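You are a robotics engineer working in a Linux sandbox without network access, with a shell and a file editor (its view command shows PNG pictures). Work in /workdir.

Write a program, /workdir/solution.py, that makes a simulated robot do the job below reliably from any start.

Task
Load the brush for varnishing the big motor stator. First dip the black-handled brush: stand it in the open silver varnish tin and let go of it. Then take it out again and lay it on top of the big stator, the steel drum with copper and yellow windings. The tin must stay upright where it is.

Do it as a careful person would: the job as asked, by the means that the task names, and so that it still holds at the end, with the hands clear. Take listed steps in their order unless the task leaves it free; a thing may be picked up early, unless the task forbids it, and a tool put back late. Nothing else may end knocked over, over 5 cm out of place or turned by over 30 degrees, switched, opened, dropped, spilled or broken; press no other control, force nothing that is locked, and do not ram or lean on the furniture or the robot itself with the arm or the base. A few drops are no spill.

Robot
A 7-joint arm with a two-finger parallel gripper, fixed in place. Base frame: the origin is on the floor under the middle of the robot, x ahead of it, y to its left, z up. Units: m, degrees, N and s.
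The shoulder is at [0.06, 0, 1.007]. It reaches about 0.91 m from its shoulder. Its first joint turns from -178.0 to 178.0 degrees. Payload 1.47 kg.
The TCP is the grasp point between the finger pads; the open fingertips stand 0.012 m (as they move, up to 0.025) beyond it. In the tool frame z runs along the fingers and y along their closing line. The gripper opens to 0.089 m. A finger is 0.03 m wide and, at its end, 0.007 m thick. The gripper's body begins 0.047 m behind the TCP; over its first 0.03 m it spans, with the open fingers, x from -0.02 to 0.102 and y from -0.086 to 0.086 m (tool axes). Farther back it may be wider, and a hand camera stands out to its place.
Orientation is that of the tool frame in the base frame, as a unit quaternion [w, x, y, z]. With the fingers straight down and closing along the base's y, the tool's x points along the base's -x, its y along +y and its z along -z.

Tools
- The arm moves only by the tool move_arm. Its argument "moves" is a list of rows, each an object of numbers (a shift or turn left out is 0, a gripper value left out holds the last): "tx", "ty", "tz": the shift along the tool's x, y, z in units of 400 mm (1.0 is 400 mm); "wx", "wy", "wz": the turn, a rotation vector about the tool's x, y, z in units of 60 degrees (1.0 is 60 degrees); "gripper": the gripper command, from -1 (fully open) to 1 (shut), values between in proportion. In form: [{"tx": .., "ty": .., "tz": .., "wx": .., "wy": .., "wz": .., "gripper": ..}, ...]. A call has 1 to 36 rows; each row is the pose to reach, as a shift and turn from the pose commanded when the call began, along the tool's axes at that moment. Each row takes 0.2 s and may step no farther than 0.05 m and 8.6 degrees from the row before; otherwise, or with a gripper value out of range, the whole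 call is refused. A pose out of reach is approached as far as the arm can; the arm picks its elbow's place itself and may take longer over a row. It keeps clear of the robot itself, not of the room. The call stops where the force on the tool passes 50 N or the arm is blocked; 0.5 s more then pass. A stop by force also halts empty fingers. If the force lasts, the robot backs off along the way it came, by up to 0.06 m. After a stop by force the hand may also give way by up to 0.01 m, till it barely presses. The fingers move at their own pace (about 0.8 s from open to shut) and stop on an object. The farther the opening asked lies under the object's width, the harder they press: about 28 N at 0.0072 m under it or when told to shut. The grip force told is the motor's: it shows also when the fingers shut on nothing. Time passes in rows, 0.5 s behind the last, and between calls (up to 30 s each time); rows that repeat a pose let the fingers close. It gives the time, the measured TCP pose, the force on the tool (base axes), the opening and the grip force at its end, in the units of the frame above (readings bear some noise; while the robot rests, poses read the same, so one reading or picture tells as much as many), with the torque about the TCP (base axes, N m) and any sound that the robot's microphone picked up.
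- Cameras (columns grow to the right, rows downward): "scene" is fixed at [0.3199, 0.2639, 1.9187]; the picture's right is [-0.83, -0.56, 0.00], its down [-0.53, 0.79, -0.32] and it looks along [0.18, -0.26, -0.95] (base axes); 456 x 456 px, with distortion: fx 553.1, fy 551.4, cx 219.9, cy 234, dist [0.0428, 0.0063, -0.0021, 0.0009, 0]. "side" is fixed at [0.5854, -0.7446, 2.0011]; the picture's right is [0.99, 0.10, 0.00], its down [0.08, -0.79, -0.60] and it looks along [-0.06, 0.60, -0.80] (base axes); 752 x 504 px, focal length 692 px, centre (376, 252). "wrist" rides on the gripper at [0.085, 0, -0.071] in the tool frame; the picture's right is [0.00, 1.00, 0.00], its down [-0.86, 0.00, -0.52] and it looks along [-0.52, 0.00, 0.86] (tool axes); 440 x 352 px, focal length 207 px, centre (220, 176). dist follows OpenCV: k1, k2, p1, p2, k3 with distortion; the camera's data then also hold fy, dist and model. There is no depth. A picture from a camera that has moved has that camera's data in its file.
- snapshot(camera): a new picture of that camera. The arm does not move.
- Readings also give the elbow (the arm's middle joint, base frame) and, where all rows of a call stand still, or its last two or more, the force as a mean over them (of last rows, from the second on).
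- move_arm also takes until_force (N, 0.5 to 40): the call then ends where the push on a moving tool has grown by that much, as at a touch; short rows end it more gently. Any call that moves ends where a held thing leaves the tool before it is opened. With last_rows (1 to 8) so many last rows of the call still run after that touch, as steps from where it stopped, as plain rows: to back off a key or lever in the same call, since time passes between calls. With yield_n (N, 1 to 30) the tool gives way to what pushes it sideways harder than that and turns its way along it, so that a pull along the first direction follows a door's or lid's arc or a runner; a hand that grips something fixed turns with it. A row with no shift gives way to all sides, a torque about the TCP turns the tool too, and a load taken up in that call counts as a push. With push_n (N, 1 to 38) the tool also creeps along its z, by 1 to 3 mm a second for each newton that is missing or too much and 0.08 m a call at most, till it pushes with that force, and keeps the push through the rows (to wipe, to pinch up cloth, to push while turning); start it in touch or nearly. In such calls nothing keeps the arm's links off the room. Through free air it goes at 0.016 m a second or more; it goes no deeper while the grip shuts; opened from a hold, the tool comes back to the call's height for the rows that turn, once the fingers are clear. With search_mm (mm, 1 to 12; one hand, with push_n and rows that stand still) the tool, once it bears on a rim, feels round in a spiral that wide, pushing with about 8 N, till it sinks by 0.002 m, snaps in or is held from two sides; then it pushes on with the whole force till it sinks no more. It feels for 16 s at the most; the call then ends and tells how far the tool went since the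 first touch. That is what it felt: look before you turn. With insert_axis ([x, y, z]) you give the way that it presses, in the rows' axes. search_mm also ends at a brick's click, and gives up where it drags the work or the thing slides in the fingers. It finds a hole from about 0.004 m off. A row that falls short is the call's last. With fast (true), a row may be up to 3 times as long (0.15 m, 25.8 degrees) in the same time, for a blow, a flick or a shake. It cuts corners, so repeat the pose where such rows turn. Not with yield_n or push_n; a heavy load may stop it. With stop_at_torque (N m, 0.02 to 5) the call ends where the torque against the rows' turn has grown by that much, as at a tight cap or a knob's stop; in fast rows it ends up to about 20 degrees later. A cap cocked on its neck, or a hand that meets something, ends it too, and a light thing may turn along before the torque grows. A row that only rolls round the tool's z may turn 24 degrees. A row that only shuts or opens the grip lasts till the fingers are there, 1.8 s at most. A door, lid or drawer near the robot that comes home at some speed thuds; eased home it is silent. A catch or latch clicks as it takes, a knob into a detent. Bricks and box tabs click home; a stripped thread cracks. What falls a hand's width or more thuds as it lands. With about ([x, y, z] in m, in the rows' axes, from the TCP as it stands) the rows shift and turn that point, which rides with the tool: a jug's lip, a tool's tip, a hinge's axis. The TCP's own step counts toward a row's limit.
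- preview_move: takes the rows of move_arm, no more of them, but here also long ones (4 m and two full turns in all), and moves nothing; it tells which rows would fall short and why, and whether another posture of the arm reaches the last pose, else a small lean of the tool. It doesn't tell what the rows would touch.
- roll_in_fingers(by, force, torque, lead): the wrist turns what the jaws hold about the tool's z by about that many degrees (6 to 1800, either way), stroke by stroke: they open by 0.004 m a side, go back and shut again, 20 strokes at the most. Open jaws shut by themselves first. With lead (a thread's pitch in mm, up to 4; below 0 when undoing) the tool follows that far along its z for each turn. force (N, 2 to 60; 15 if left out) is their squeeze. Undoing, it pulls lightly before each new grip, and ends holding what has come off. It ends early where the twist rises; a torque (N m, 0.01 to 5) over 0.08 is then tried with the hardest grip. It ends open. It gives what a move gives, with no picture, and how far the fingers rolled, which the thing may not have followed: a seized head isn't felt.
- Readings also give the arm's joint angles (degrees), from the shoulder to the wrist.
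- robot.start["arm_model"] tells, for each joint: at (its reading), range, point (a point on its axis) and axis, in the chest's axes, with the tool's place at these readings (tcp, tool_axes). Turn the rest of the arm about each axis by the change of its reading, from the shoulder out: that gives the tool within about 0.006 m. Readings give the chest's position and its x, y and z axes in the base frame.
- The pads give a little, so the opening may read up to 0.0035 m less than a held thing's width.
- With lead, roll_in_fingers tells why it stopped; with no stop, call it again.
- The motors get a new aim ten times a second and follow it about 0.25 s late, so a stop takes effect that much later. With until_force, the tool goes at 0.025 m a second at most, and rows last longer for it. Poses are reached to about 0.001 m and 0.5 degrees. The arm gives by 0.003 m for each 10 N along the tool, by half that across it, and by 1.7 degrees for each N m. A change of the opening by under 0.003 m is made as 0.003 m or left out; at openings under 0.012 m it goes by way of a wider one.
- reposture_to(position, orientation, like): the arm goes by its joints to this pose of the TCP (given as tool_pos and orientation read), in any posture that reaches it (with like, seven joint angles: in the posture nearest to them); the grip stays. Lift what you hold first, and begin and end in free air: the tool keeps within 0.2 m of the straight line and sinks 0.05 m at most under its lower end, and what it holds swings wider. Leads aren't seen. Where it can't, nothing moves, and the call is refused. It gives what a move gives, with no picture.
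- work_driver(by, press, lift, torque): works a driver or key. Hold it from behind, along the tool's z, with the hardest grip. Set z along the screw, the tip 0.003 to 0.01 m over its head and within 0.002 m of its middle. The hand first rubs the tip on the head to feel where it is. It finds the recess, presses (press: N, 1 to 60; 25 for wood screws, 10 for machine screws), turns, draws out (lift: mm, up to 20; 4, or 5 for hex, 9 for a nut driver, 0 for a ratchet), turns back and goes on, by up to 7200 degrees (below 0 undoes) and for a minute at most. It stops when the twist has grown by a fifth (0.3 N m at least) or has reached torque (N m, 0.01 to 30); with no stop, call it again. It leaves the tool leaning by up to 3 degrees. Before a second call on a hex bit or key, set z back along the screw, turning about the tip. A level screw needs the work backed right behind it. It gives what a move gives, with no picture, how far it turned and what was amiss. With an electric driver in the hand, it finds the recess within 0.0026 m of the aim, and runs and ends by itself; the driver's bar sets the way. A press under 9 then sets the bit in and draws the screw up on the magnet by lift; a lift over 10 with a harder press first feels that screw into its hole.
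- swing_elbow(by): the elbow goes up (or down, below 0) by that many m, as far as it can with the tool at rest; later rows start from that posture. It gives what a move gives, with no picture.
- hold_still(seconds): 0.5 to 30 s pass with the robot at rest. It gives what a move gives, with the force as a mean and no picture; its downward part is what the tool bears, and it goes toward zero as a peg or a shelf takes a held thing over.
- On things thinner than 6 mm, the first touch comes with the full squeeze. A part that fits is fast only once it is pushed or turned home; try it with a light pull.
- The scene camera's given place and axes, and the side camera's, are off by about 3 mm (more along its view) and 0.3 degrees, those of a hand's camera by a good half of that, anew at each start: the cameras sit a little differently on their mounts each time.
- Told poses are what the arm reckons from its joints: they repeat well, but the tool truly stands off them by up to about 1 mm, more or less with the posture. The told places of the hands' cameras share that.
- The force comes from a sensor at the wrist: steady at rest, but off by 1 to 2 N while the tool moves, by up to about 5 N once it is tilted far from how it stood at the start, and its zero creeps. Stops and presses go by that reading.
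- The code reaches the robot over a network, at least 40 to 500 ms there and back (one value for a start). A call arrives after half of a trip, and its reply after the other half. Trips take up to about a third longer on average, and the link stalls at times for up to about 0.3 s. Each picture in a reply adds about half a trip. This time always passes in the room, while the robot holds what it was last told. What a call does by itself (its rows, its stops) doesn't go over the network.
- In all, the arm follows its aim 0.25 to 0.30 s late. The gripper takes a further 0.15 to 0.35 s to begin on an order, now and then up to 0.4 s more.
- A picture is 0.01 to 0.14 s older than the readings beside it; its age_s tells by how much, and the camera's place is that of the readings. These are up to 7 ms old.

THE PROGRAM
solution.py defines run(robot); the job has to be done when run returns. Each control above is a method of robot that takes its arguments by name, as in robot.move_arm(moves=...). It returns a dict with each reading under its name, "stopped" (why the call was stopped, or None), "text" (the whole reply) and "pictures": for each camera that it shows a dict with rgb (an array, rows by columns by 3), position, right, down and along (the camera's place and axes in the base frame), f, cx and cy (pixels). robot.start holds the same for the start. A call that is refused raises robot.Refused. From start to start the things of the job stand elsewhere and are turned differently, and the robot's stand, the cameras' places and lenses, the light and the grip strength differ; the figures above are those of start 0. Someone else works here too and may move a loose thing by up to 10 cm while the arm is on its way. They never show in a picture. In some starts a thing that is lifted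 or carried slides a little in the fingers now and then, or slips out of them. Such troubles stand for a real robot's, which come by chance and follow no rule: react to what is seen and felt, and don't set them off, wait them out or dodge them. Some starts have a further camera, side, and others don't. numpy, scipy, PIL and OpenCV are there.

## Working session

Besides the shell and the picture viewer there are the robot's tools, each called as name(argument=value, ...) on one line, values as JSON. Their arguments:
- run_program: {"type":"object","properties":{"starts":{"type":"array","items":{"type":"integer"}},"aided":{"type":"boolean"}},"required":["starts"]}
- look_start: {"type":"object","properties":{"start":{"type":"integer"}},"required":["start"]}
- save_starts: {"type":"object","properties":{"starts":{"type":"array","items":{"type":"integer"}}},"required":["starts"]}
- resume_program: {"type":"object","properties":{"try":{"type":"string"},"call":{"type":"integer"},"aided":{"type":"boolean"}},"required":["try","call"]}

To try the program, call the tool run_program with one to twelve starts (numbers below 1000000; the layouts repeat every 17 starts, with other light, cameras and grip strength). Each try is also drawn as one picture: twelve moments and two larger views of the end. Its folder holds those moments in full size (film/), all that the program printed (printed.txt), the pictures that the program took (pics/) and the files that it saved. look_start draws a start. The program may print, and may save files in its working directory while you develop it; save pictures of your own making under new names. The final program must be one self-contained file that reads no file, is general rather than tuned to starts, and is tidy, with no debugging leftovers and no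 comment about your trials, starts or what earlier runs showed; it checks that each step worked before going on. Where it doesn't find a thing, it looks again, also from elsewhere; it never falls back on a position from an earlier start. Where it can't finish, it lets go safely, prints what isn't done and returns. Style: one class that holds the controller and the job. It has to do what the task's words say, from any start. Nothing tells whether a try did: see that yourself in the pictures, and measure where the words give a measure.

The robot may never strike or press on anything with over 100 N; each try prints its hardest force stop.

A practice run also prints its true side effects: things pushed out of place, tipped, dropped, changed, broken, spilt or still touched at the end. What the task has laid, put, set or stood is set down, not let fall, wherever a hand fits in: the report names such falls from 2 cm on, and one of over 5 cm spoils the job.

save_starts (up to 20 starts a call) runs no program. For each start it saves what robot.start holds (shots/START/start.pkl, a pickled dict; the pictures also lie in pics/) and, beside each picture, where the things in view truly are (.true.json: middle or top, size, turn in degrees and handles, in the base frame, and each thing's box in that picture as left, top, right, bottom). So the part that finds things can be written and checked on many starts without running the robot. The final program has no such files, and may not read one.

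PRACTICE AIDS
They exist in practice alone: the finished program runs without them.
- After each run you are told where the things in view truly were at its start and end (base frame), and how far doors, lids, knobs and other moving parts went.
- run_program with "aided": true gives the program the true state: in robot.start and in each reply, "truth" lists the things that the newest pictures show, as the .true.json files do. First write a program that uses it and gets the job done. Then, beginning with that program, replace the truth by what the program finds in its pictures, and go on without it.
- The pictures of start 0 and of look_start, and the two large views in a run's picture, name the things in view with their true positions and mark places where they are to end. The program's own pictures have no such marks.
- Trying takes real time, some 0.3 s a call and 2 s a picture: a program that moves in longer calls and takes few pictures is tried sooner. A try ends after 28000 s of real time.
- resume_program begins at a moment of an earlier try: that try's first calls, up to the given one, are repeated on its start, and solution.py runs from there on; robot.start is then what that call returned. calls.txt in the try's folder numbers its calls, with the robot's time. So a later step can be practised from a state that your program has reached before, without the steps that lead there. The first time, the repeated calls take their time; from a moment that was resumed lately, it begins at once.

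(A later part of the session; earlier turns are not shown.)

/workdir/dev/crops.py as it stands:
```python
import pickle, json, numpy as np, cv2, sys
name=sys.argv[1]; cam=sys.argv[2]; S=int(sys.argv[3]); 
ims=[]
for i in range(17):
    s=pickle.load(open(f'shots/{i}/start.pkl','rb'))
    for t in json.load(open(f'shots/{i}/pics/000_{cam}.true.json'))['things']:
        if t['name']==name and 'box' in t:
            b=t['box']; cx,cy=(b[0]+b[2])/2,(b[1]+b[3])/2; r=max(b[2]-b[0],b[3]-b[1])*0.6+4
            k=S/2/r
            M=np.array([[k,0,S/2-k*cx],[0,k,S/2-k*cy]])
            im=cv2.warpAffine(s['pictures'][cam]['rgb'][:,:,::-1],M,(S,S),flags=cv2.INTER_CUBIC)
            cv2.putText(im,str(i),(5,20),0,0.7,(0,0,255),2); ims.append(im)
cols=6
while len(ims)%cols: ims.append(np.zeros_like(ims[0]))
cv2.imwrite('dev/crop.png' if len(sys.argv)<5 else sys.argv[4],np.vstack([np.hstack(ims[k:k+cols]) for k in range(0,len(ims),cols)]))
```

View /workdir/dev/c1.png

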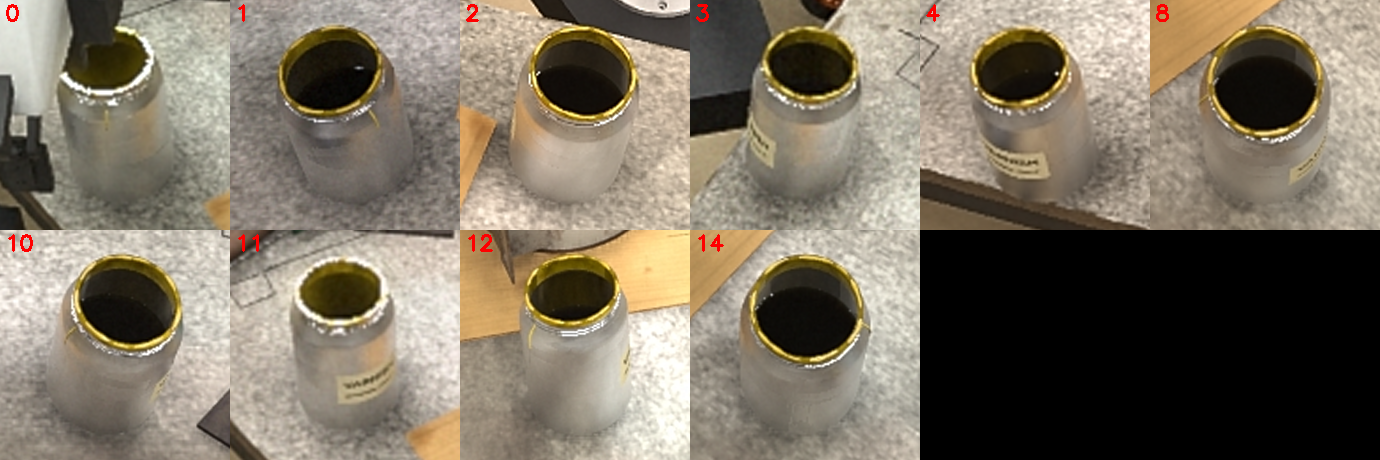

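View /workdir/dev/c2.png

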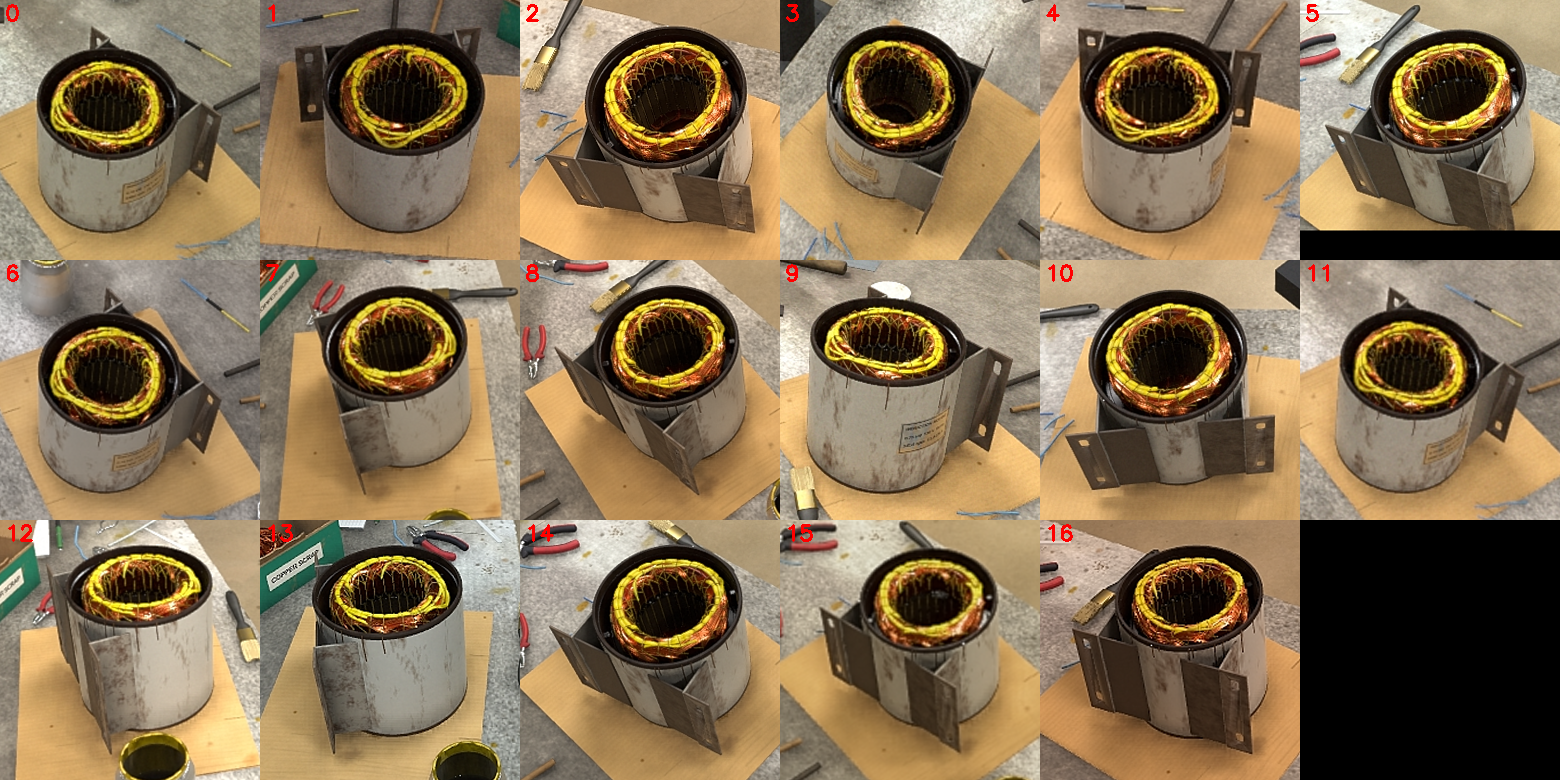

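```bash
cd /workdir; cat shots/15/pics/000_side.true.json | python3 -m json.tool --compact; echo; cat shots/5/pics/000_side.true.json; echo; cat shots/9/pics/000_scene.true.json; echo; sed -i 's/\*0.6+4/*float(sys.argv[5] if len(sys.argv)>5 else 0.6)+4/' dev/crops.py; python3 dev/crops.py 'varnish brush' side 260 dev/c1.png 0.95
```

```text
{"time_s":0.0,"things":[{"name":"varnish brush","centre":[0.611,-0.296,0.856],"size":[0.151,0.027,0.012],"yaw":127.0,"tilt":4,"foot_top_z":[0.849,0.863],"box":[306,191,326,206]},{"name":"large motor stator","centre":[0.599,-0.027,0.944],"size":[0.242,0.193,0.182],"yaw":-38.0,"tilt":0,"foot_top_z":[0.853,1.035],"box":[259,206,365,326]},{"name":"varnish brush bristles","centre":[0.554,-0.221,0.856],"moves":"turns","axis":[-0.79,-0.6,0.07],"pivot":[0.565,-0.236,0.856],"now":0.2,"shut_open":[-40.0,40.0]}]}

{"time_s": 0.0, "things": [{"name": "varnish brush", "centre": [0.743, -0.252, 0.856], "size": [0.151, 0.027, 0.012], "yaw": 44.0, "tilt": 4, "foot_top_z": [0.849, 0.863], "box": [125, 265, 195, 331]}, {"name": "varnish tin", "top": [0.397, 0.146, 0.854], "size": [0.061, 0.061], "yaw": -49.0}, {"name": "large motor stator", "centre": [0.67, 0.044, 0.944], "size": [0.242, 0.193, 0.182], "yaw": -38.0, "tilt": 0, "foot_top_z": [0.853, 1.035], "box": [93, 291, 316, 504]}]}
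{"time_s": 0.0, "things": [{"name": "varnish brush", "centre": [0.54, -0.075, 0.856], "size": [0.151, 0.027, 0.012], "yaw": 108.0, "tilt": 7, "foot_top_z": [0.848, 0.865], "box": [152, 191, 176, 241]}, {"name": "large motor stator", "centre": [0.599, 0.115, 0.944], "size": [0.242, 0.193, 0.182], "yaw": -38.0, "tilt": 0, "foot_top_z": [0.853, 1.035], "box": [48, 218, 178, 348]}]}
```

View /workdir/dev/c1.png

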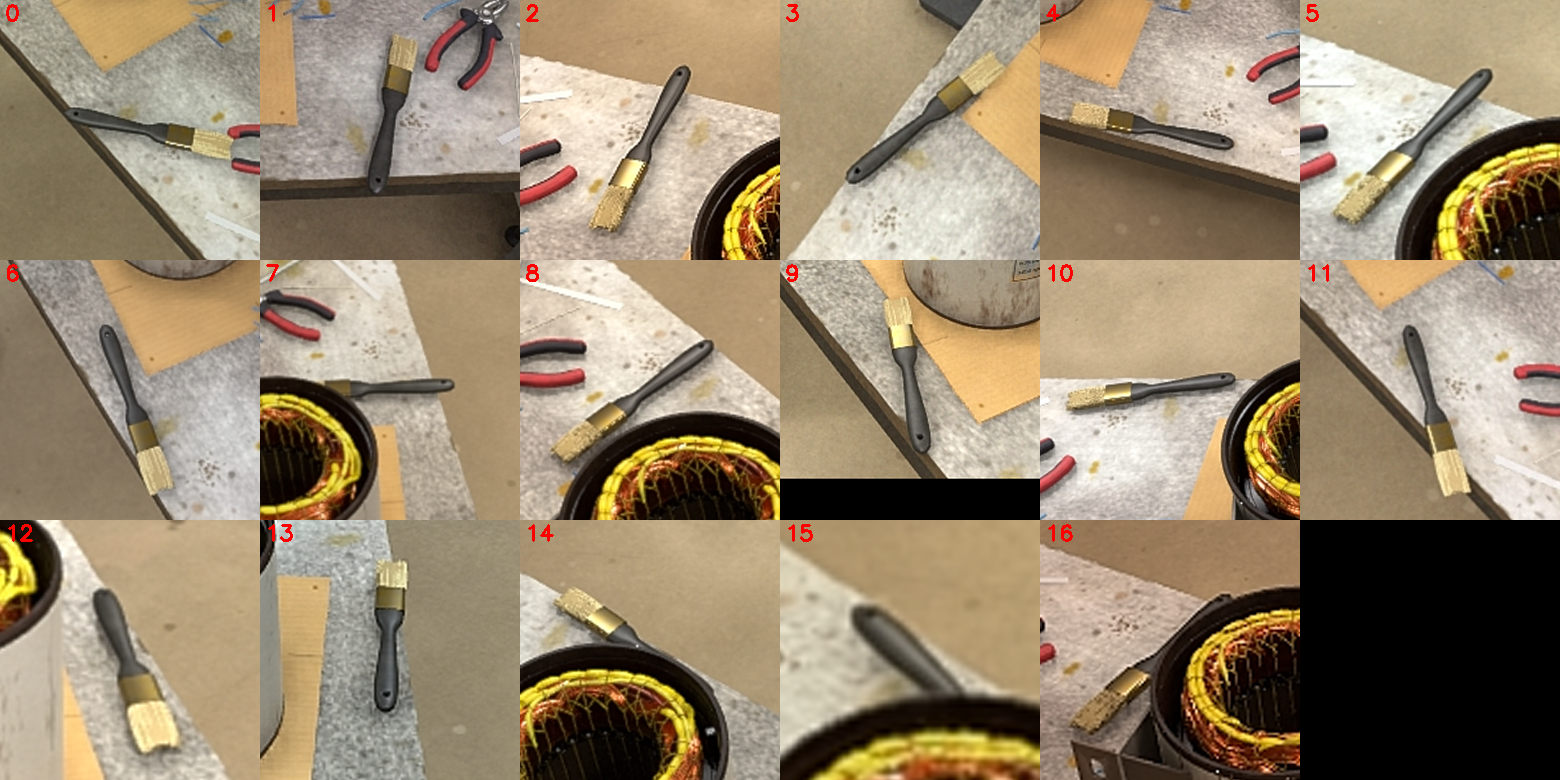

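look_start(start=9)

```text
t: 0.0
tool_pos: [0.2982, -0.1175, 1.2796]
orientation: [0.0, -0.001, 1.0, 0.0]
ft_force: [0.0, 0.0, 0.0]
ft_torque: [0.0, 0.0, 0.0]
gripper_width: 0.0888
finger_force: 0.2
joint angles: [-40.2, -25.0, 7.7, 86.2, 3.7, 118.6, 148.6]
elbow: [0.006, 0.055, 1.294]
chest position: [0.0002, -0.0002, 1.0069]
chest axes: [[1.0, 0.0004, 0.0], [-0.0004, 1.0, 0.0], [0.0, 0.0, 1.0]]
pictures: runs/002_start9/pics/000_scene.png, runs/002_start9/pics/000_wrist.png, runs/002_start9/pics/000_side.png
```

```bash
cd /workdir; cat > dev/kin.py <<'E'
import numpy as np, pickle, json, glob
from scipy.spatial.transform import Rotation as Ro
def rot(axis,a):
    x,y,z=axis; K=np.array([[0,-z,y],[z,0,-x],[-y,x,0]]); return np.eye(3)+np.sin(a)*K+(1-np.cos(a))*K@K
class Arm:
    def __init__(s,start):
        m=start['arm_model']; c=np.array(start['chest position'])
        s.q0=np.radians(m['at']); s.lim=np.radians(m['range']); s.pt=np.array(m['point'])+c
        s.ax=np.array(m['axis']); s.ax/=np.linalg.norm(s.ax,axis=1)[:,None]
        s.tcp=np.array(m['tcp'])+c; s.R=np.array(m['tool_axes']).T
    def fk(s,q):
        R=np.eye(3); t=np.zeros(3); P=[];A=[]
        for i in range(7):
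            P.append(R@s.pt[i]+t); A.append(R@s.ax[i])
            r=rot(s.ax[i],q[i]-s.q0[i]); t=t+R@(s.pt[i]-r@s.pt[i]); R=R@r
        return R@s.tcp+t,R@s.R,np.array(P),np.array(A)
    def ik(s,p,R,q,n=60):
        q=q.copy()
        for _ in range(n):
            pp,RR,P,A=s.fk(q)
            e=np.r_[p-pp,0.3*Ro.from_matrix(R@RR.T).as_rotvec()]
            if np.linalg.norm(e)<2e-4: return q
            J=np.vstack([np.cross(A,pp-P).T,0.3*A.T])
            dq=J.T@np.linalg.solve(J@J.T+1e-4*np.eye(6),e)
            dq*=min(1,0.4/np.abs(dq).max())
            q=np.clip(q+dq,s.lim[:,0]+.05,s.lim[:,1]-.05)
        return None
def truth(i):
    th={}
    for f in glob.glob(f'/workdir/shots/{i}/pics/*.true.json'):
        for t in json.load(open(f))['things']:
            if t['name']=='varnish tin' and 'top' in t: t['centre']=t['top'][:2]+[0.915]
            if 'centre' in t: th[t['name']]=t
    return th
def load(i): return pickle.load(open(f'/workdir/shots/{i}/start.pkl','rb'))
def tool(az,phi):
    u=np.array([np.cos(az),np.sin(az),0]); w=np.array([0,0,1.])
    z=np.sin(phi)*u-np.cos(phi)*w; x=np.cos(phi)*u+np.sin(phi)*w
    return np.c_[x,np.cross(z,x),z]
E
cat > dev/reach.py <<'E'
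from kin import *
np.set_printoptions(precision=3,suppress=True,linewidth=200)
for i in range(17):
    th=truth(i); t=np.array(th['varnish tin']['centre']); s=np.array(th['large motor stator']['centre']); b=np.array(th['varnish brush']['centre'])
    f=lambda p:(round(np.hypot(p[0]-.06,p[1]),3),round(np.degrees(np.arctan2(p[1],p[0]-.06))))
    print(i,'tin',t[:2],f(t),'stator',f(s),'brush',f(b),'tin-stator',np.linalg.norm((t-s)[:2]).round(3),'brush-stator',np.linalg.norm((b-s)[:2]).round(3))
arm=Arm(load(0))
print(arm.fk(np.zeros(7)))
for r in (0.27,0.36,0.48):
  for rel in (0,-30,-60,-90,-120,-150):
    az=np.radians(rel)
    q=np.radians([0,-20,0,80,0,100,-rel]); out=[]
    q=arm.ik(np.array([.06+r,0,1.2]),tool(az,0),q)
    for phi,z in ((20,1.2),(40,1.2),(60,1.2),(75,1.2),(90,1.18),(90,1.1),(90,1.02),(65,1.01)):
        if q is None: break
        q=arm.ik(np.array([.06+r,0,z]),tool(az,np.radians(phi)),q)
        if q is not None and (phi,z) in((90,1.18),(65,1.01)): out.append(np.degrees(q).round().astype(int)); 
    print(r,rel,*out, arm.fk(q)[2][[3,4]].ravel() if q is not None else None)
E
cd dev; python3 reach.py
```

```text
0 tin [0.277 0.187] (np.float64(0.286), 41) stator (np.float64(0.51), 9) brush (np.float64(0.588), -21) tin-stator 0.307 brush-stator 0.29
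1 tin [0.314 0.148] (np.float64(0.294), 30) stator (np.float64(0.541), 5) brush (np.float64(0.656), -22) tin-stator 0.303 brush-stator 0.297
2 tin [0.284 0.163] (np.float64(0.277), 36) stator (np.float64(0.47), 5) brush (np.float64(0.601), -25) tin-stator 0.271 brush-stator 0.306
3 tin [0.332 0.167] (np.float64(0.319), 32) stator (np.float64(0.579), 8) brush (np.float64(0.621), -18) tin-stator 0.315 brush-stator 0.272
4 tin [0.171 0.337] (np.float64(0.355), 72) stator (np.float64(0.632), 53) brush (np.float64(0.695), 27) tin-stator 0.318 brush-stator 0.3
5 tin [0.397 0.146] (np.float64(0.367), 23) stator (np.float64(0.612), 4) brush (np.float64(0.728), -20) tin-stator 0.291 brush-stator 0.305
6 tin [0.418 0.248] (np.float64(0.436), 35) stator (np.float64(0.504), 1) brush (np.float64(0.545), -25) tin-stator 0.28 brush-stator 0.236Traceback (most recent call last):
  File "/workdir/dev/reach.py", line 4, in <module>
    th=truth(i); t=np.array(th['varnish tin']['centre']); s=np.array(th['large motor stator']['centre']); b=np.array(th['varnish brush']['centre'])
                            ~~^^^^^^^^^^^^^^^
KeyError: 'varnish tin'
```

```bash
cd /workdir/dev; sed -i "s/th=truth(i); t=/th=truth(i); th.setdefault('varnish tin',{'centre':[0,0,0]}); t=/; s/round(np.hypot(p\[0\]-.06,p\[1\]),3)/round(float(np.hypot(p[0]-.06,p[1])),3)/" reach.py; python3 reach.py | tail -42
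```

```text
8 tin [0.421 0.241] (0.434, 34) stator (0.541, 5) brush (0.669, -20) tin-stator 0.266 brush-stator 0.286
9 tin [0 0] (0.06, 180) stator (0.551, 12) brush (0.486, -9) tin-stator 0.61 brush-stator 0.199
10 tin [0.357 0.279] (0.407, 43) stator (0.47, 5) brush (0.552, -27) tin-stator 0.291 brush-stator 0.292
11 tin [0.368 0.192] (0.363, 32) stator (0.579, 8) brush (0.679, -20) tin-stator 0.289 brush-stator 0.316
12 tin [ 0.506 -0.182] (0.482, -22) stator (0.593, -48) brush (0.597, -70) tin-stator 0.266 brush-stator 0.22
13 tin [0 0] (0.06, 180) stator (0.541, 5) brush (0.466, -16) tin-stator 0.601 brush-stator 0.197
14 tin [0.388 0.221] (0.396, 34) stator (0.504, 1) brush (0.507, -25) tin-stator 0.276 brush-stator 0.229
15 tin [0 0] (0.06, 180) stator (0.54, -3) brush (0.625, -28) tin-stator 0.6 brush-stator 0.269
16 tin [0.366 0.183] (0.357, 31) stator (0.541, 5) brush (0.635, -19) tin-stator 0.271 brush-stator 0.262
(array([-0.041,  0.   ,  1.889]), array([[-1., -0.,  0.],
       [ 0., -1.,  0.],
       [ 0.,  0.,  1.]]), array([[ 0.06 ,  0.   ,  1.007],
       [ 0.06 ,  0.   ,  1.007],
       [ 0.06 ,  0.   ,  1.3  ],
       [ 0.112,  0.   ,  1.3  ],
       [ 0.035,  0.   ,  1.643],
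       [ 0.035,  0.   ,  1.643],
       [-0.041,  0.   ,  1.74 ]]), array([[ 0.,  0.,  1.],
       [-0.,  1.,  0.],
       [ 0., -0.,  1.],
       [-0.,  1.,  0.],
       [ 0., -0.,  1.],
       [ 0.,  1.,  0.],
       [ 0.,  0.,  1.]]))
0.27 0 None
0.27 -30 [  -6 -103   29  178  -33   29   58] None
0.27 -60 [ -6 -67  44 156 -52  71  95] [  1 -57  43 165 -33  66 104] [-0.165  0.031  1.199  0.158  0.15   1.13 ]
0.27 -90 [ -6 -23  48 131 -57 118 118] [-13 -25  50 143 -35  92 129] [-0.022  0.06   1.287  0.271  0.204  1.157]
0.27 -120 [  4   6  32 108 -51 149 137] [ -3   1  32 123 -31 115 152] [0.111 0.025 1.299 0.397 0.187 1.175]
0.27 -150 [  5  19  16  88 -32 162 154] [  2  11  14 109 -17 124 167] [0.166 0.017 1.285 0.488 0.112 1.181]
0.36 0 [  0 -59   0 178   0 -29   0] None
0.36 -30 [-35 -80  33 167 -50   1  82] None
0.36 -60 [-11 -41  41 145 -68  74 110] [ -8 -32  38 152 -54  62 117] [-0.053  0.048  1.278  0.257  0.147  1.145]
0.36 -90 [  5  -2  34 118 -69 124 122] [ -3  -2  35 128 -50  98 136] [0.093 0.029 1.301 0.367 0.201 1.164]
0.36 -120 [ 14  20  20  90 -63 149 128] [  5  16  22 104 -38 118 150] [0.188 0.031 1.274 0.485 0.189 1.174]
0.36 -150 [ 11  39  11  60 -55 168 133] [  5  28  10  85 -22 130 163] [0.242 0.026 1.241 0.576 0.116 1.18 ]
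0.48 0 [  0 -22   0 158   0 -46   0] [  0 -13   0 163   0 -35   0] [0.047 0.    1.304 0.284 0.    1.045]
0.48 -30 [ -36  -40   38  141 -106   23  133] [-43 -28  46 146 -94  16 125] [0.008 0.099 1.283 0.331 0.049 1.154]
0.48 -60 [  8  -9  21 126 -87  88 117] [  3  -3  21 131 -72  70 124] [0.091 0.021 1.302 0.382 0.147 1.152]
0.48 -90 [ 25  17   7  96 -78 120 116] [ 16  17  11 104 -57  99 131] [0.188 0.048 1.271 0.482 0.203 1.159]
0.48 -120 None
0.48 -150 None
```

```bash
cd /workdir; cat > dev/base.py <<'E'
import numpy as np, cv2, pickle, time
from scipy.spatial.transform import Rotation as Ro
np.set_printoptions(precision=4,suppress=True,linewidth=200)
UP=np.array([0,0,1.])
def tool(az,phi):
    u=np.array([np.cos(az),np.sin(az),0])
    z=np.sin(phi)*u-np.cos(phi)*UP; x=np.cos(phi)*u+np.sin(phi)*UP
    return np.c_[x,np.cross(z,x),z]
def wrap(a): return (a+np.pi)%(2*np.pi)-np.pi
class B:
    def __init__(s,robot):
        s.r=robot; s.last=robot.start; s.grip=-1 if robot.start['gripper_width']>0.08 else 1; s.truth={}; s.take(robot.start); s.log=[]
    def take(s,o):
        if 'tool_pos' in o:
            s.last=o; s.p=np.array(o['tool_pos']); w,x,y,z=o['orientation']; s.R=Ro.from_quat([x,y,z,w]).as_matrix()
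        tr=o.get('truth')
        if tr:
            for t in (tr['things'] if isinstance(tr,dict) else tr):
                if t['name']=='varnish tin' and 'top' in t: t['centre']=t['top'][:2]+[0.915]
                s.truth[t['name']]=t
        return o
    def say(s,tag):
        o=s.last; print(tag,'t',o['t'],'p',s.p,'F',o['ft_force'],'T',o['ft_torque'],'w',o['gripper_width'],o['finger_force'],'q',o['joint angles'],o['stopped'])
    def path(s,poses,step=0.04,turn=7.5,grip=None,**kw):
        pts=[]; p0,R0=s.p,s.R
        for p,R in poses:
            rv=Ro.from_matrix(R0.T@R).as_rotvec()
            n=max(1,int(np.ceil(max(np.linalg.norm(p-p0)/step,np.degrees(np.linalg.norm(rv))/turn))))
            for k in range(1,n+1): pts.append((p0+(p-p0)*k/n,R0@Ro.from_rotvec(rv*k/n).as_matrix()))
            p0,R0=p,R
        if grip is not None: s.grip=grip
        while pts:
            n=22 if len(pts)>22 else len(pts)
            rows=[]
            for p,R in pts[:n]:
                t=s.R.T@(p-s.p)/0.4; w=np.degrees(Ro.from_matrix(s.R.T@R).as_rotvec())/60
                rows.append(dict(tx=t[0],ty=t[1],tz=t[2],wx=w[0],wy=w[1],wz=w[2],gripper=s.grip))
            pts=pts[n:]
            o=s.take(s.r.move_arm(moves=rows,**kw))
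            if o['stopped']: break
        return o
    def go(s,p,R=None,**kw): return s.path([(np.array(p,float),s.R if R is None else R)],**kw)
    def gripper(s,g,n=1):
        s.grip=g; return s.take(s.r.move_arm(moves=[dict(gripper=g)]*n))
    def snap(s,cam='wrist'):
        o=s.take(s.r.snapshot(camera=cam)); return o['pictures'][cam]
E
cat dev/base.py > solution.py; cat >> solution.py <<'E'
def run(robot):
    s=B(robot)
    print(robot.start['truth'])
    print([m for m in dir(robot) if not m.startswith('_')])
    b=s.truth['varnish brush']; c=np.array(b['centre']); yaw=np.radians(b['yaw']); d=np.array([np.cos(yaw),np.sin(yaw),0])
    st=np.array(s.truth['large motor stator']['centre']); tin=np.array(s.truth['varnish tin']['centre'])
    g=c-d*0.058
    az=yaw+np.pi
    radial=np.arctan2(g[1],g[0]-0.06)
    cur=np.arctan2(s.R[1,0],s.R[0,0]); rad0=np.arctan2(s.p[1],s.p[0]-0.06)
    a0=rad0+wrap(cur-rad0); a1=radial+wrap(az-radial)
    print('az',np.degrees([a0,a1]))
    p0=s.p.copy(); p1=np.r_[g[:2],1.15]
    o=s.path([(p0+(p1-p0)*k/8,tool(a0+(a1-a0)*k/8,0)) for k in range(1,9)]); s.say('above'); print(o.keys(), list(o['pictures'])); print(o['text'])
    s.go(np.r_[g[:2],1.0],tool(a1,0)); s.say('1.0'); o=robot.snapshot(camera='wrist'); print(o.keys(),o['text'])
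    s.go(np.r_[g[:2],0.92],tool(a1,0),grip=0.0); s.say('0.92'); s.snap()
    s.go(np.r_[g[:2],0.86],tool(a1,0),until_force=4); s.say('touch'); print(s.last['text'])
    s.go(s.p+UP*0.004,tool(a1,0)); s.say('up')
    s.gripper(1); s.say('shut'); s.snap()
    s.go(s.p+UP*0.1); s.say('lift'); s.snap(); print(s.truth['varnish brush'])
    s.go(np.r_[s.p[:2],1.2]); s.say('lift2')
    rt=np.arctan2(tin[1],tin[0]-0.06); a2=rt-np.pi/2
    p0=s.p.copy(); p1=np.r_[tin[:2],1.2]
    s.path([(p0+(p1-p0)*k/8,tool(a1+(a2-a1)*k/8,0)) for k in range(1,9)]); s.say('over tin'); s.snap()
    s.go(p1-0.02*np.array([np.cos(a2),np.sin(a2),0]),tool(a2,np.pi/2)); s.say('upright'); s.snap(); s.snap('side'); print(s.truth['varnish brush'])
E
```

```text
(no output)
```

run_program(starts=[1], aided=true)

```text
start 1: the program ran to its end; ended at 32 s after 19 calls; force stops 0; side effects: varnish brush is still touched; picture: runs/003_start1/film.png
truly, at the start (base frame, m): varnish brush middle [0.668, -0.245, 0.856], turned 23.0 degrees; large motor stator middle [0.599, 0.044, 0.944], turned -38.0 degrees; varnish tin middle [0.314, 0.148, 0.915], turned -120.0 degrees; wire lacing hook middle [0.305, 0.315, 0.855], turned -149.0 degrees; small screwdriver middle [0.242, 0.327, 0.86], turned -133.0 degrees; wooden tamping stick middle [0.235, 0.365, 0.861], turned -127.0 degrees; fibre slot drift middle [0.355, 0.369, 0.853], turned 2.0 degrees; gas lighter middle [0.206, 0.392, 0.855], turned -133.0 degrees
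truly, at the end (base frame, m): varnish brush middle [0.314, 0.148, 1.142], turned 15.0 degrees; large motor stator middle [0.599, 0.044, 0.944], turned -38.0 degrees; varnish brush bristles middle [0.315, 0.148, 1.048], turned to 0.0 degrees (shut -40.0, open 40.0); varnish tin middle [0.314, 0.148, 0.915], turned -120.0 degrees; wire lacing hook middle [0.305, 0.315, 0.855], turned -149.0 degrees; small screwdriver middle [0.242, 0.327, 0.86], turned -133.0 degrees; wooden tamping stick middle [0.235, 0.365, 0.861], turned -127.0 degrees; fibre slot drift middle [0.355, 0.369, 0.853], turned 2.0 degrees; lighter button middle [0.185, 0.361, 0.855], slid to -0.0 (shut 0.0, open 0.004); gas lighter middle [0.206, 0.392, 0.855], turned -133.0 degrees
truly, parts that move: varnish brush bristles turns from -40 (shut) to 40 (open) degrees: 0.2 at the start, 0 to 0.3 on the way, 0 at the end; combination pliers handle turns from 0 (shut) to 32 (open) degrees: -0 at the start, -0 to -0 on the way, -0 at the end; small red pliers handle turns from 0 (shut) to 32 (open) degrees: 0 at the start, 0 to 0 on the way, 0 at the end; small steel pliers handle turns from 0 (shut) to 32 (open) degrees: -0 at the start, -0 to -0 on the way, -0 at the end; lighter button slides from 0 (shut) to 4 (open) mm: -0 at the start, -0 to -0 on the way, -0 at the end
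n: [0.0, -0.0002, 1.007]
chest axes: [[1.0, 0.0, -0.0001], [0.0, 1.0, 0.0], [0.0001, 0.0, 1.0]]
1.0 t 13.3 p [ 0.6154 -0.267   1.0007] F [0.1, 0.3, -0.2] T [-0.05, 0.01, 0.0] w 0.0887 0.1 q [-9.8, 31.1, -23.2, 71.4, 11.7, 79.9, 125.0] None
dict_keys(['stopped', 'text', 'taken', 'truth', 'pictures']) taken
0.92 t 15.1 p [ 0.614  -0.2678  0.9203] F [0.0, 0.1, 0.0] T [-0.02, 0.0, 0.0] w 0.0447 0.2 q [-8.9, 32.3, -22.7, 82.8, 13.2, 67.3, 123.6] None
touch t 18.0 p [ 0.6145 -0.2681  0.8737] F [-0.5, -0.1, 1.2] T [0.03, 0.04, 0.02] w 0.0447 0.4 q [-8.9, 35.4, -22.2, 85.9, 14.2, 61.8, 122.9] stopped in row 2: the force on the tool changed by as much as was asked; the commanded pose now lies on the row's line, as far along as the tool got
t: 18.0
tool_pos: [0.6145, -0.2681, 0.8737]
orientation: [-0.003, -0.199, 0.98, 0.0]
ft_force: [-0.5, -0.1, 1.2]
ft_torque: [0.03, 0.04, 0.02]
gripper_width: 0.0447
finger_force: 0.4
joint angles: [-8.9, 35.4, -22.2, 85.9, 14.2, 61.8, 122.9]
elbow: [0.264, -0.052, 1.2179]
joints allow a turn about the tool's z of: [60.0, -320.0]
chest position: [-0.0001, -0.0002, 1.007]
chest axes: [[1.0, 0.0, 0.0], [0.0, 1.0, 0.0], [0.0, 0.0, 1.0]]
stopped in row 2: the force on the tool changed by as much as was asked; the commanded pose now lies on the row's line, as far along as the tool got
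up t 19.6 p [ 0.6147 -0.2677  0.877 ] F [-0.1, 0.2, -0.2] T [-0.03, -0.02, 0.0] w 0.0447 0.1 q [-9.0, 34.9, -22.1, 86.2, 14.5, 61.7, 122.7] None
shut t 21.0 p [ 0.6146 -0.2677  0.8768] F [-0.2, 0.1, -0.1] T [-0.03, -0.04, -0.01] w 0.02 28.6 q [-9.0, 34.9, -22.1, 86.2, 14.5, 61.7, 122.7] None
lift t 22.3 p [ 0.6138 -0.2672  0.976 ] F [-0.2, 0.3, -0.8] T [-0.05, 0.0, 0.0] w 0.02 27.8 q [-9.2, 30.9, -23.6, 75.8, 12.4, 75.9, 124.3] None
{'name': 'varnish brush', 'centre': [0.667, -0.245, 0.956], 'size': [0.151, 0.027, 0.012], 'yaw': 23.0, 'tilt': 3, 'foot_top_z': [0.949, 0.963]}
lift2 t 24.4 p [ 0.6118 -0.2672  1.1242] F [0.0, 0.1, -0.9] T [-0.04, 0.03, 0.0] w 0.02 27.7 q [-22.3, 48.6, -19.8, 18.4, 16.2, 113.8, 128.0] None
over tin t 28.6 p [0.3134 0.148  1.2014] F [-0.1, 0.4, -0.5] T [-0.08, -0.04, -0.01] w 0.02 28.1 q [25.1, -29.1, 3.2, 104.8, 1.6, 104.1, 88.0] None
upright t 31.7 p [0.304  0.1654 1.1998] F [-0.4, -0.3, -3.8] T [-0.44, -0.26, 0.07] w 0.02 28.3 q [19.5, -16.4, 52.8, 123.2, -60.4, 122.3, 117.2] None
{'name': 'varnish brush', 'centre': [0.314, 0.148, 1.142], 'size': [0.151, 0.027, 0.012], 'yaw': 11.0, 'tilt': 90, 'foot_top_z': [1.066, 1.217]}
```

```bash
cd /workdir; ls runs/003_start1 runs/003_start1/pics; head -c 2500 runs/003_start1/printed.txt; cat runs/003_start1/calls.txt | cut -c1-150
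cat > dev/sheet.py <<'E'
import sys, cv2, numpy as np, glob, os
out=sys.argv[1]; cols=int(sys.argv[2]); k=float(sys.argv[3]); fs=sys.argv[4:]
ims=[]
for f in fs:
    im=cv2.imread(f); im=cv2.resize(im,None,fx=k,fy=k,interpolation=cv2.INTER_CUBIC if k>1 else cv2.INTER_AREA)
    cv2.putText(im,os.path.basename(f)[:-4],(3,14),0,0.5,(0,0,255),1); ims.append(im)
H=max(i.shape[0] for i in ims);W=max(i.shape[1] for i in ims); rows=-(-len(ims)//cols)
s=np.zeros((rows*H,cols*W,3),np.uint8)
for j,im in enumerate(ims): s[(j//cols)*H:(j//cols)*H+im.shape[0],(j%cols)*W:(j%cols)*W+im.shape[1]]=im
cv2.imwrite(out,s)
E
python3 dev/sheet.py dev/c1.png 3 1.1 runs/003_start1/pics/*wrist.png
```

```text
runs/003_start1:
calls.txt
film
film.png
pics
printed.txt
solution.py

runs/003_start1/pics:
000_scene.json
000_scene.png
000_side.json
000_side.png
000_wrist.json
000_wrist.png
007_wrist.json
007_wrist.png
009_wrist.json
009_wrist.png
014_wrist.json
014_wrist.png
016_wrist.json
016_wrist.png
020_wrist.json
020_wrist.png
023_wrist.json
023_wrist.png
024_side.json
024_side.png
[{'name': 'varnish brush', 'centre': [0.668, -0.245, 0.856], 'size': [0.151, 0.027, 0.012], 'yaw': 23.0, 'tilt': 4, 'foot_top_z': [0.849, 0.863]}, {'name': 'large motor stator', 'centre': [0.599, 0.044, 0.944], 'size': [0.242, 0.193, 0.182], 'yaw': -38.0, 'tilt': 0, 'foot_top_z': [0.853, 1.035]}, {'name': 'varnish tin', 'centre': [0.314, 0.148, 0.915], 'size': [0.087, 0.087, 0.13], 'yaw': -120.0, 'tilt': 0, 'foot_top_z': [0.85, 0.98]}, {'name': 'wire lacing hook', 'centre': [0.305, 0.315, 0.855], 'size': [0.223, 0.035, 0.01], 'yaw': -149.0, 'tilt': 0, 'foot_top_z': [0.85, 0.861]}, {'name': 'small screwdriver', 'centre': [0.242, 0.327, 0.86], 'size': [0.183, 0.021, 0.021], 'yaw': -133.0, 'tilt': 22, 'foot_top_z': [0.846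, 0.874]}, {'name': 'wooden tamping stick', 'centre': [0.235, 0.365, 0.861], 'size': [0.183, 0.034, 0.022], 'yaw': -127.0, 'tilt': 8, 'foot_top_z': [0.848, 0.874]}, {'name': 'fibre slot drift', 'centre': [0.355, 0.369, 0.853], 'size': [0.099, 0.038, 0.006], 'yaw': 2.0, 'tilt': 0, 'foot_top_z': [0.85, 0.856]}, {'name': 'gas lighter', 'centre': [0.206, 0.392, 0.855], 'size': [0.08, 0.022, 0.011], 'yaw': -133.0, 'tilt': 3, 'foot_top_z': [0.849, 0.861]}]
['Refused', 'start']
az [ 180. -157.]
above t 11.0 p [ 0.5984 -0.2426  1.1548] F [0.2, 0.7, -0.6] T [-0.1, 0.01, 0.0] w 0.0887 0.1 q [-17.0, 40.8, -24.3, 27.5, 17.0, 113.3, 111.6] None
dict_keys(['stopped', 'text', 't', 'tool_pos', 'orientation', 'ft_force', 'ft_torque', 'gripper_width', 'finger_force', 'joint angles', 'elbow', 'out of reach, approached as far as the arm can', "joints allow a turn about the tool's z of", 'chest position', 'chest axes', 'truth', 'pictures']) []
t: 11.0
tool_pos: [0.5984, -0.2426, 1.1548]
orientation: [0.0, -0.337, 0.941, -0.001]
ft_force: [0.2, 0.7, -0.6]
ft_torque: [-0.1, 0.01, 0.0]
gripper_width: 0.0887
finger_force: 0.1
joint angles: [-17.0, 40.8, -24.3, 27.5, 17.0, 113.3, 111.6]
elbow: [0.271, -0.0871, 1.1979]
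out of reach, approached as far as the arm can: row 2 (row 2: the arm is stretched; short by 0.005 m and 2.0 degrees)
joints allow a turn about the tool's z of: [60.0, -290.0]
chest position: [0.0, -0.0002, 1.007]
chest axes: [[1.0, 0.0, -0.0001], [0.0, 1.0, 0.0], [0.0001, 0.0, 1.0]]
1.0 t 13.3 p [ 0.6154 -0.267   1.0007] F [0.1, 0.3, -0.2] T [-0.05, 0.01, 0.0] w 0.0887 0.1 q [-9.8, 31.1, -23.2, 71.4, 11.7, 79.9, 125.0] None
dict_keys(['stopped', 'text', 'taken', 'truth', 'pictures']) taken
0.92 t 15.1 p [ 0.614  -0.2678  0.9203] F [0.0, 0.1, 0.0] T [-0.1 5.0 s move_arm
2 10.0 s move_arm
3 11.0 s move_arm
4 13.3 s move_arm
5 13.3 s snapshot
6 15.1 s move_arm
7 15.1 s snapshot
8 18.0 s move_arm
9 19.6 s move_arm
10 21.0 s move_arm
11 21.0 s snapshot
12 22.3 s move_arm
13 22.3 s snapshot
14 24.4 s move_arm
15 28.6 s move_arm
16 28.6 s snapshot
17 31.7 s move_arm
18 31.7 s snapshot
19 31.8 s snapshot
```

View /workdir/dev/c1.png

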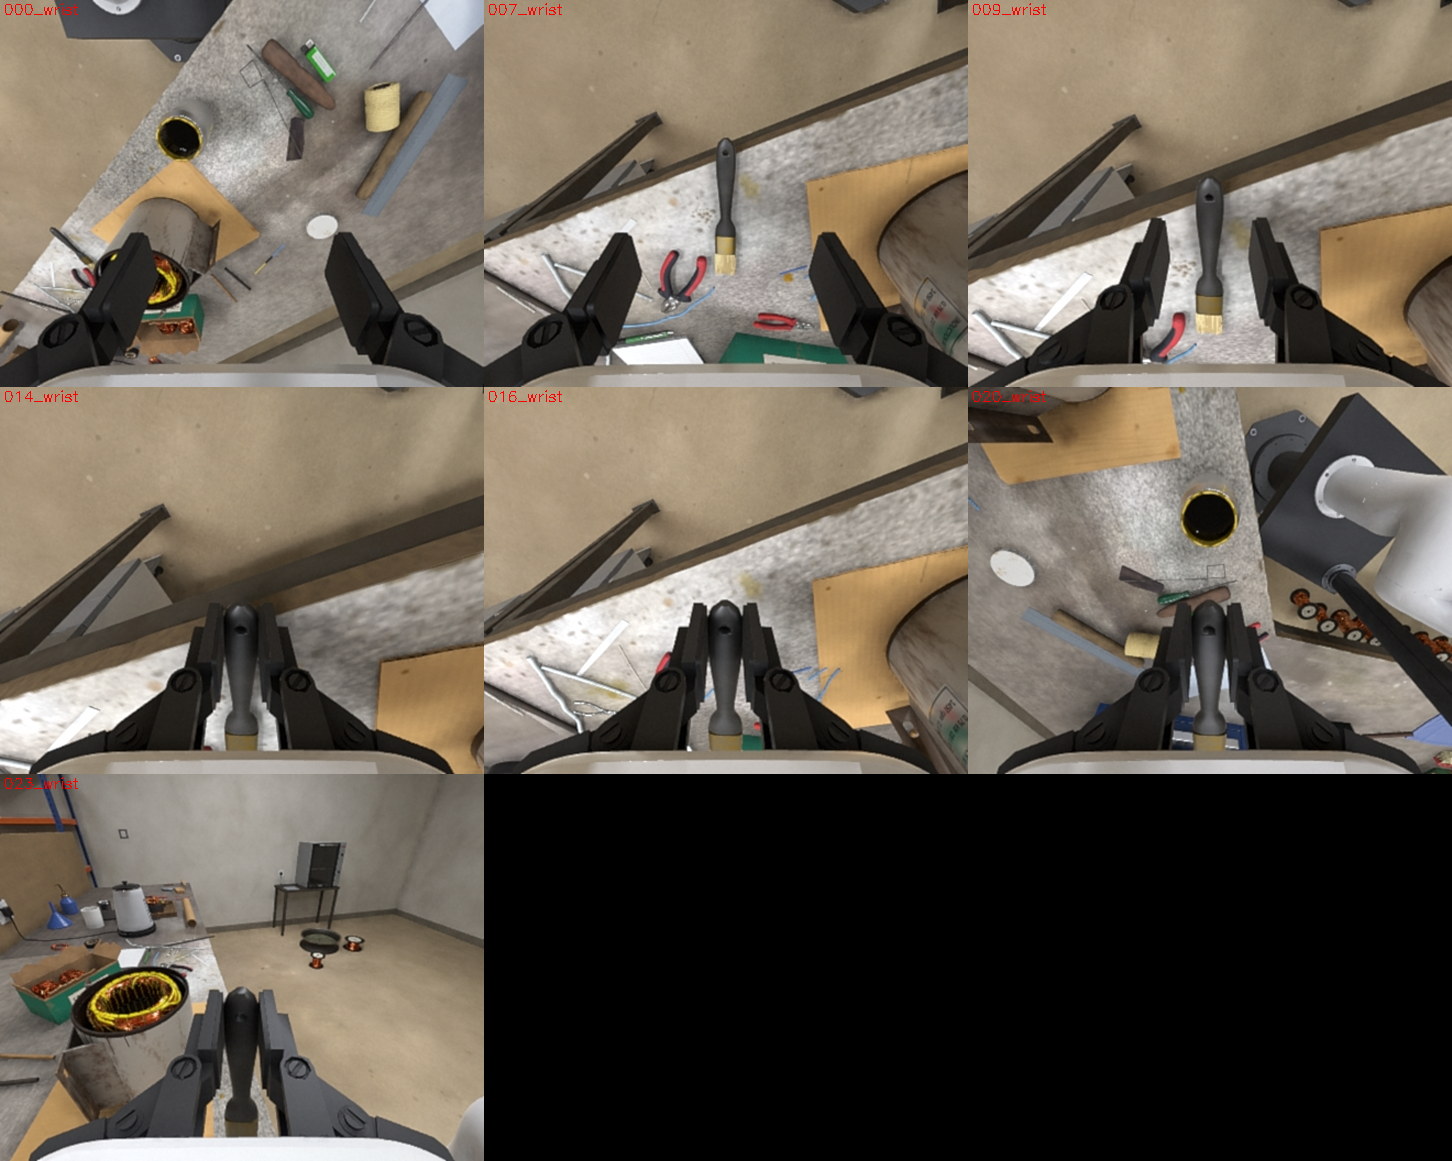

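```bash
cd /workdir; cat dev/base.py > solution.py; cat >> solution.py <<'E'
def run(robot):
    s=B(robot)
    tin=np.array([0.314,0.148,0.85])
    a2=np.arctan2(tin[1],tin[0]-0.06)-np.pi/2; u=np.array([np.cos(a2),np.sin(a2),0])
    tipT=np.array([-0.1715,0,0.0205])
    def pose(tu,tz,lean):
        R=tool(a2,np.pi/2-np.radians(lean)); tip=np.r_[tin[:2],tz]+u*tu
        return tip-R@tipT,R
    def tr():
        s.snap('scene'); s.snap('wrist')
        for n in ('varnish brush','varnish brush bristles','varnish tin'):
            t=s.truth.get(n)
            if t: 
                c=np.array(t['centre'])-tin; print('   ',n,'u %.3f v %.3f z %.3f'%(c@u,c@np.cross(UP,u),c[2]),t.get('tilt'),t.get('now'),t.get('foot_top_z'))
    s.path([pose(0,1.0,0)]); s.say('a'); tr()
    s.path([pose(0,0.93,5),pose(-0.012,0.875,12)]); s.say('b'); tr()
    s.path([pose(-0.02,0.845,18)],until_force=2); s.say('c'); tr()
    s.gripper(0.3); s.say('open'); tr()
    s.gripper(0.0); s.take(robot.hold_still(seconds=2)); s.say('open2'); tr(); s.snap('side')
    s.go(s.p-s.R[:,2]*0.06); s.say('back'); tr(); s.snap('side')
    s.go(s.p-s.R[:,2]*0.06,tool(a2,np.radians(45))); s.say('back'); tr()
E
```

```text
(no output)
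```

resume_program(try="003_start1", call=17, aided=true)

```text
start 1: the program ran to its end; ended at 45 s after 24 calls; force stops 0; side effects: none; picture: runs/004_start1/film.png
truly, at the start (base frame, m): varnish brush middle [0.668, -0.245, 0.856], turned 23.0 degrees; large motor stator middle [0.599, 0.044, 0.944], turned -38.0 degrees; varnish tin middle [0.314, 0.148, 0.915], turned -120.0 degrees; wire lacing hook middle [0.305, 0.315, 0.855], turned -149.0 degrees; small screwdriver middle [0.242, 0.327, 0.86], turned -133.0 degrees; wooden tamping stick middle [0.235, 0.365, 0.861], turned -127.0 degrees; fibre slot drift middle [0.355, 0.369, 0.853], turned 2.0 degrees; gas lighter middle [0.206, 0.392, 0.855], turned -133.0 degrees
truly, at the end (base frame, m): varnish brush middle [0.322, 0.135, 0.959], turned 119.0 degrees; large motor stator middle [0.599, 0.044, 0.944], turned -38.0 degrees; varnish tin middle [0.314, 0.148, 0.915], turned -120.0 degrees; wire lacing hook middle [0.305, 0.315, 0.855], turned -149.0 degrees; wooden tamping stick middle [0.235, 0.365, 0.861], turned -127.0 degrees; small screwdriver middle [0.242, 0.327, 0.86], turned -133.0 degrees; fibre slot drift middle [0.355, 0.369, 0.853], turned 2.0 degrees; lacing twine roll middle [0.283, 0.522, 0.877], turned -71.0 degrees; wooden dowel middle [0.378, 0.576, 0.863], turned -15.0 degrees
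truly, parts that move: varnish brush bristles turns from -40 (shut) to 40 (open) degrees: 0.2 at the start, -0.4 to 0.3 on the way, 0.1 at the end; combination pliers handle turns from 0 (shut) to 32 (open) degrees: -0 at the start, -0 to -0 on the way, -0 at the end; small red pliers handle turns from 0 (shut) to 32 (open) degrees: 0 at the start, 0 to 0 on the way, 0 at the end; small steel pliers handle turns from 0 (shut) to 32 (open) degrees: -0 at the start, -0 to -0 on the way, -0 at the end; lighter button slides from 0 (shut) to 4 (open) mm: -0 at the start, -0 to -0 on the way, -0 at the end
32.5 p [0.303  0.1653 1.1712] F [-0.4, -0.3, -3.8] T [-0.45, -0.25, 0.06] w 0.02 28.2 q [19.2, -14.0, 54.6, 125.8, -58.7, 122.4, 122.1] None
    varnish brush u 0.000 v -0.001 z 0.263 90 None [1.037, 1.189]
    varnish brush bristles u 0.001 v -0.002 z 0.169 None 0.0 None
    varnish tin u 0.000 v 0.000 z 0.065 0 None [0.85, 0.98]
b t 34.1 p [0.3163 0.1453 1.0465] F [-0.2, -0.3, -3.3] T [-0.39, -0.22, 0.05] w 0.02 27.9 q [18.8, -11.7, 51.2, 135.7, -48.2, 106.5, 135.7] None
    varnish brush u 0.012 v 0.000 z 0.135 78 None [0.91, 1.061]
    varnish brush bristles u -0.008 v 0.001 z 0.044 None 0.0 None
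    varnish tin u 0.000 v 0.000 z 0.065 0 None [0.85, 0.98]
c t 36.0 p [0.3185 0.1407 1.0291] F [0.0, -0.5, -3.1] T [-0.38, -0.26, 0.05] w 0.02 27.5 q [19.0, -13.4, 49.3, 137.8, -46.3, 101.8, 135.8] stopped in row 1: the force on the tool changed by as much as was asked; the commanded pose now lies on the row's line, as far along as the tool got
    varnish brush u 0.013 v 0.001 z 0.118 75 None [0.893, 1.042]
    varnish brush bristles u -0.011 v 0.001 z 0.027 None -0.4 None
    varnish tin u 0.000 v 0.000 z 0.065 0 None [0.85, 0.98]
open t 37.4 p [0.3185 0.1406 1.0291] F [-0.1, -0.4, -3.4] T [-0.4, -0.24, 0.05] w 0.0307 0.0 q [19.0, -13.4, 49.3, 137.8, -46.3, 101.8, 135.8] None
    varnish brush u 0.015 v 0.000 z 0.109 63 None [0.889, 1.03]
    varnish brush bristles u -0.028 v 0.001 z 0.026 None 0.1 None
    varnish tin u 0.000 v 0.000 z 0.065 0 None [0.85, 0.98]
open2 t 41.3 p [0.3185 0.1407 1.0291] F [-0.1, -0.4, -3.4] T [-0.4, -0.25, 0.04] w 0.0447 0.0 q [19.0, -13.4, 49.3, 137.8, -46.3, 101.8, 135.8] None
    varnish brush u 0.015 v 0.000 z 0.109 63 None [0.889, 1.03]
    varnish brush bristles u -0.028 v 0.001 z 0.026 None 0.1 None
    varnish tin u 0.000 v 0.000 z 0.065 0 None [0.85, 0.98]
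back t 42.6 p [0.2894 0.1904 1.0447] F [-0.3, -0.3, -3.3] T [-0.39, -0.25, 0.05] w 0.0447 0.0 q [20.3, -4.1, 56.3, 127.5, -44.8, 113.0, 140.5] None
    varnish brush u 0.015 v 0.000 z 0.109 63 None [0.889, 1.03]
    varnish brush bristles u -0.028 v 0.001 z 0.026 None 0.1 None
    varnish tin u 0.000 v 0.000 z 0.065 0 None [0.85, 0.98]
back t 44.3 p [0.2607 0.2403 1.0612] F [0.3, -0.9, -1.8] T [-0.09, -0.07, 0.01] w 0.0447 0.0 q [22.7, -18.0, 46.1, 120.5, -23.7, 99.1, 125.7] None
    varnish brush u 0.015 v 0.000 z 0.109 63 None [0.889, 1.03]
    varnish brush bristles u -0.028 v 0.001 z 0.026 None 0.1 None
    varnish tin u 0.000 v 0.000 z 0.065 0 None [0.85, 0.98]
```

```bash
cd /workdir; ls runs/004_start1/pics | grep png | tr '\n' ' '; python3 dev/sheet.py dev/c1.png 3 1.1 $(ls runs/004_start1/pics/*wrist.png | tail -6)
```

```text
025_scene.png 026_wrist.png 028_scene.png 029_wrist.png 031_scene.png 032_wrist.png 034_scene.png 035_wrist.png 038_scene.png 039_wrist.png 040_side.png 042_scene.png 043_wrist.png 044_side.png 046_scene.png 047_wrist.png 
```

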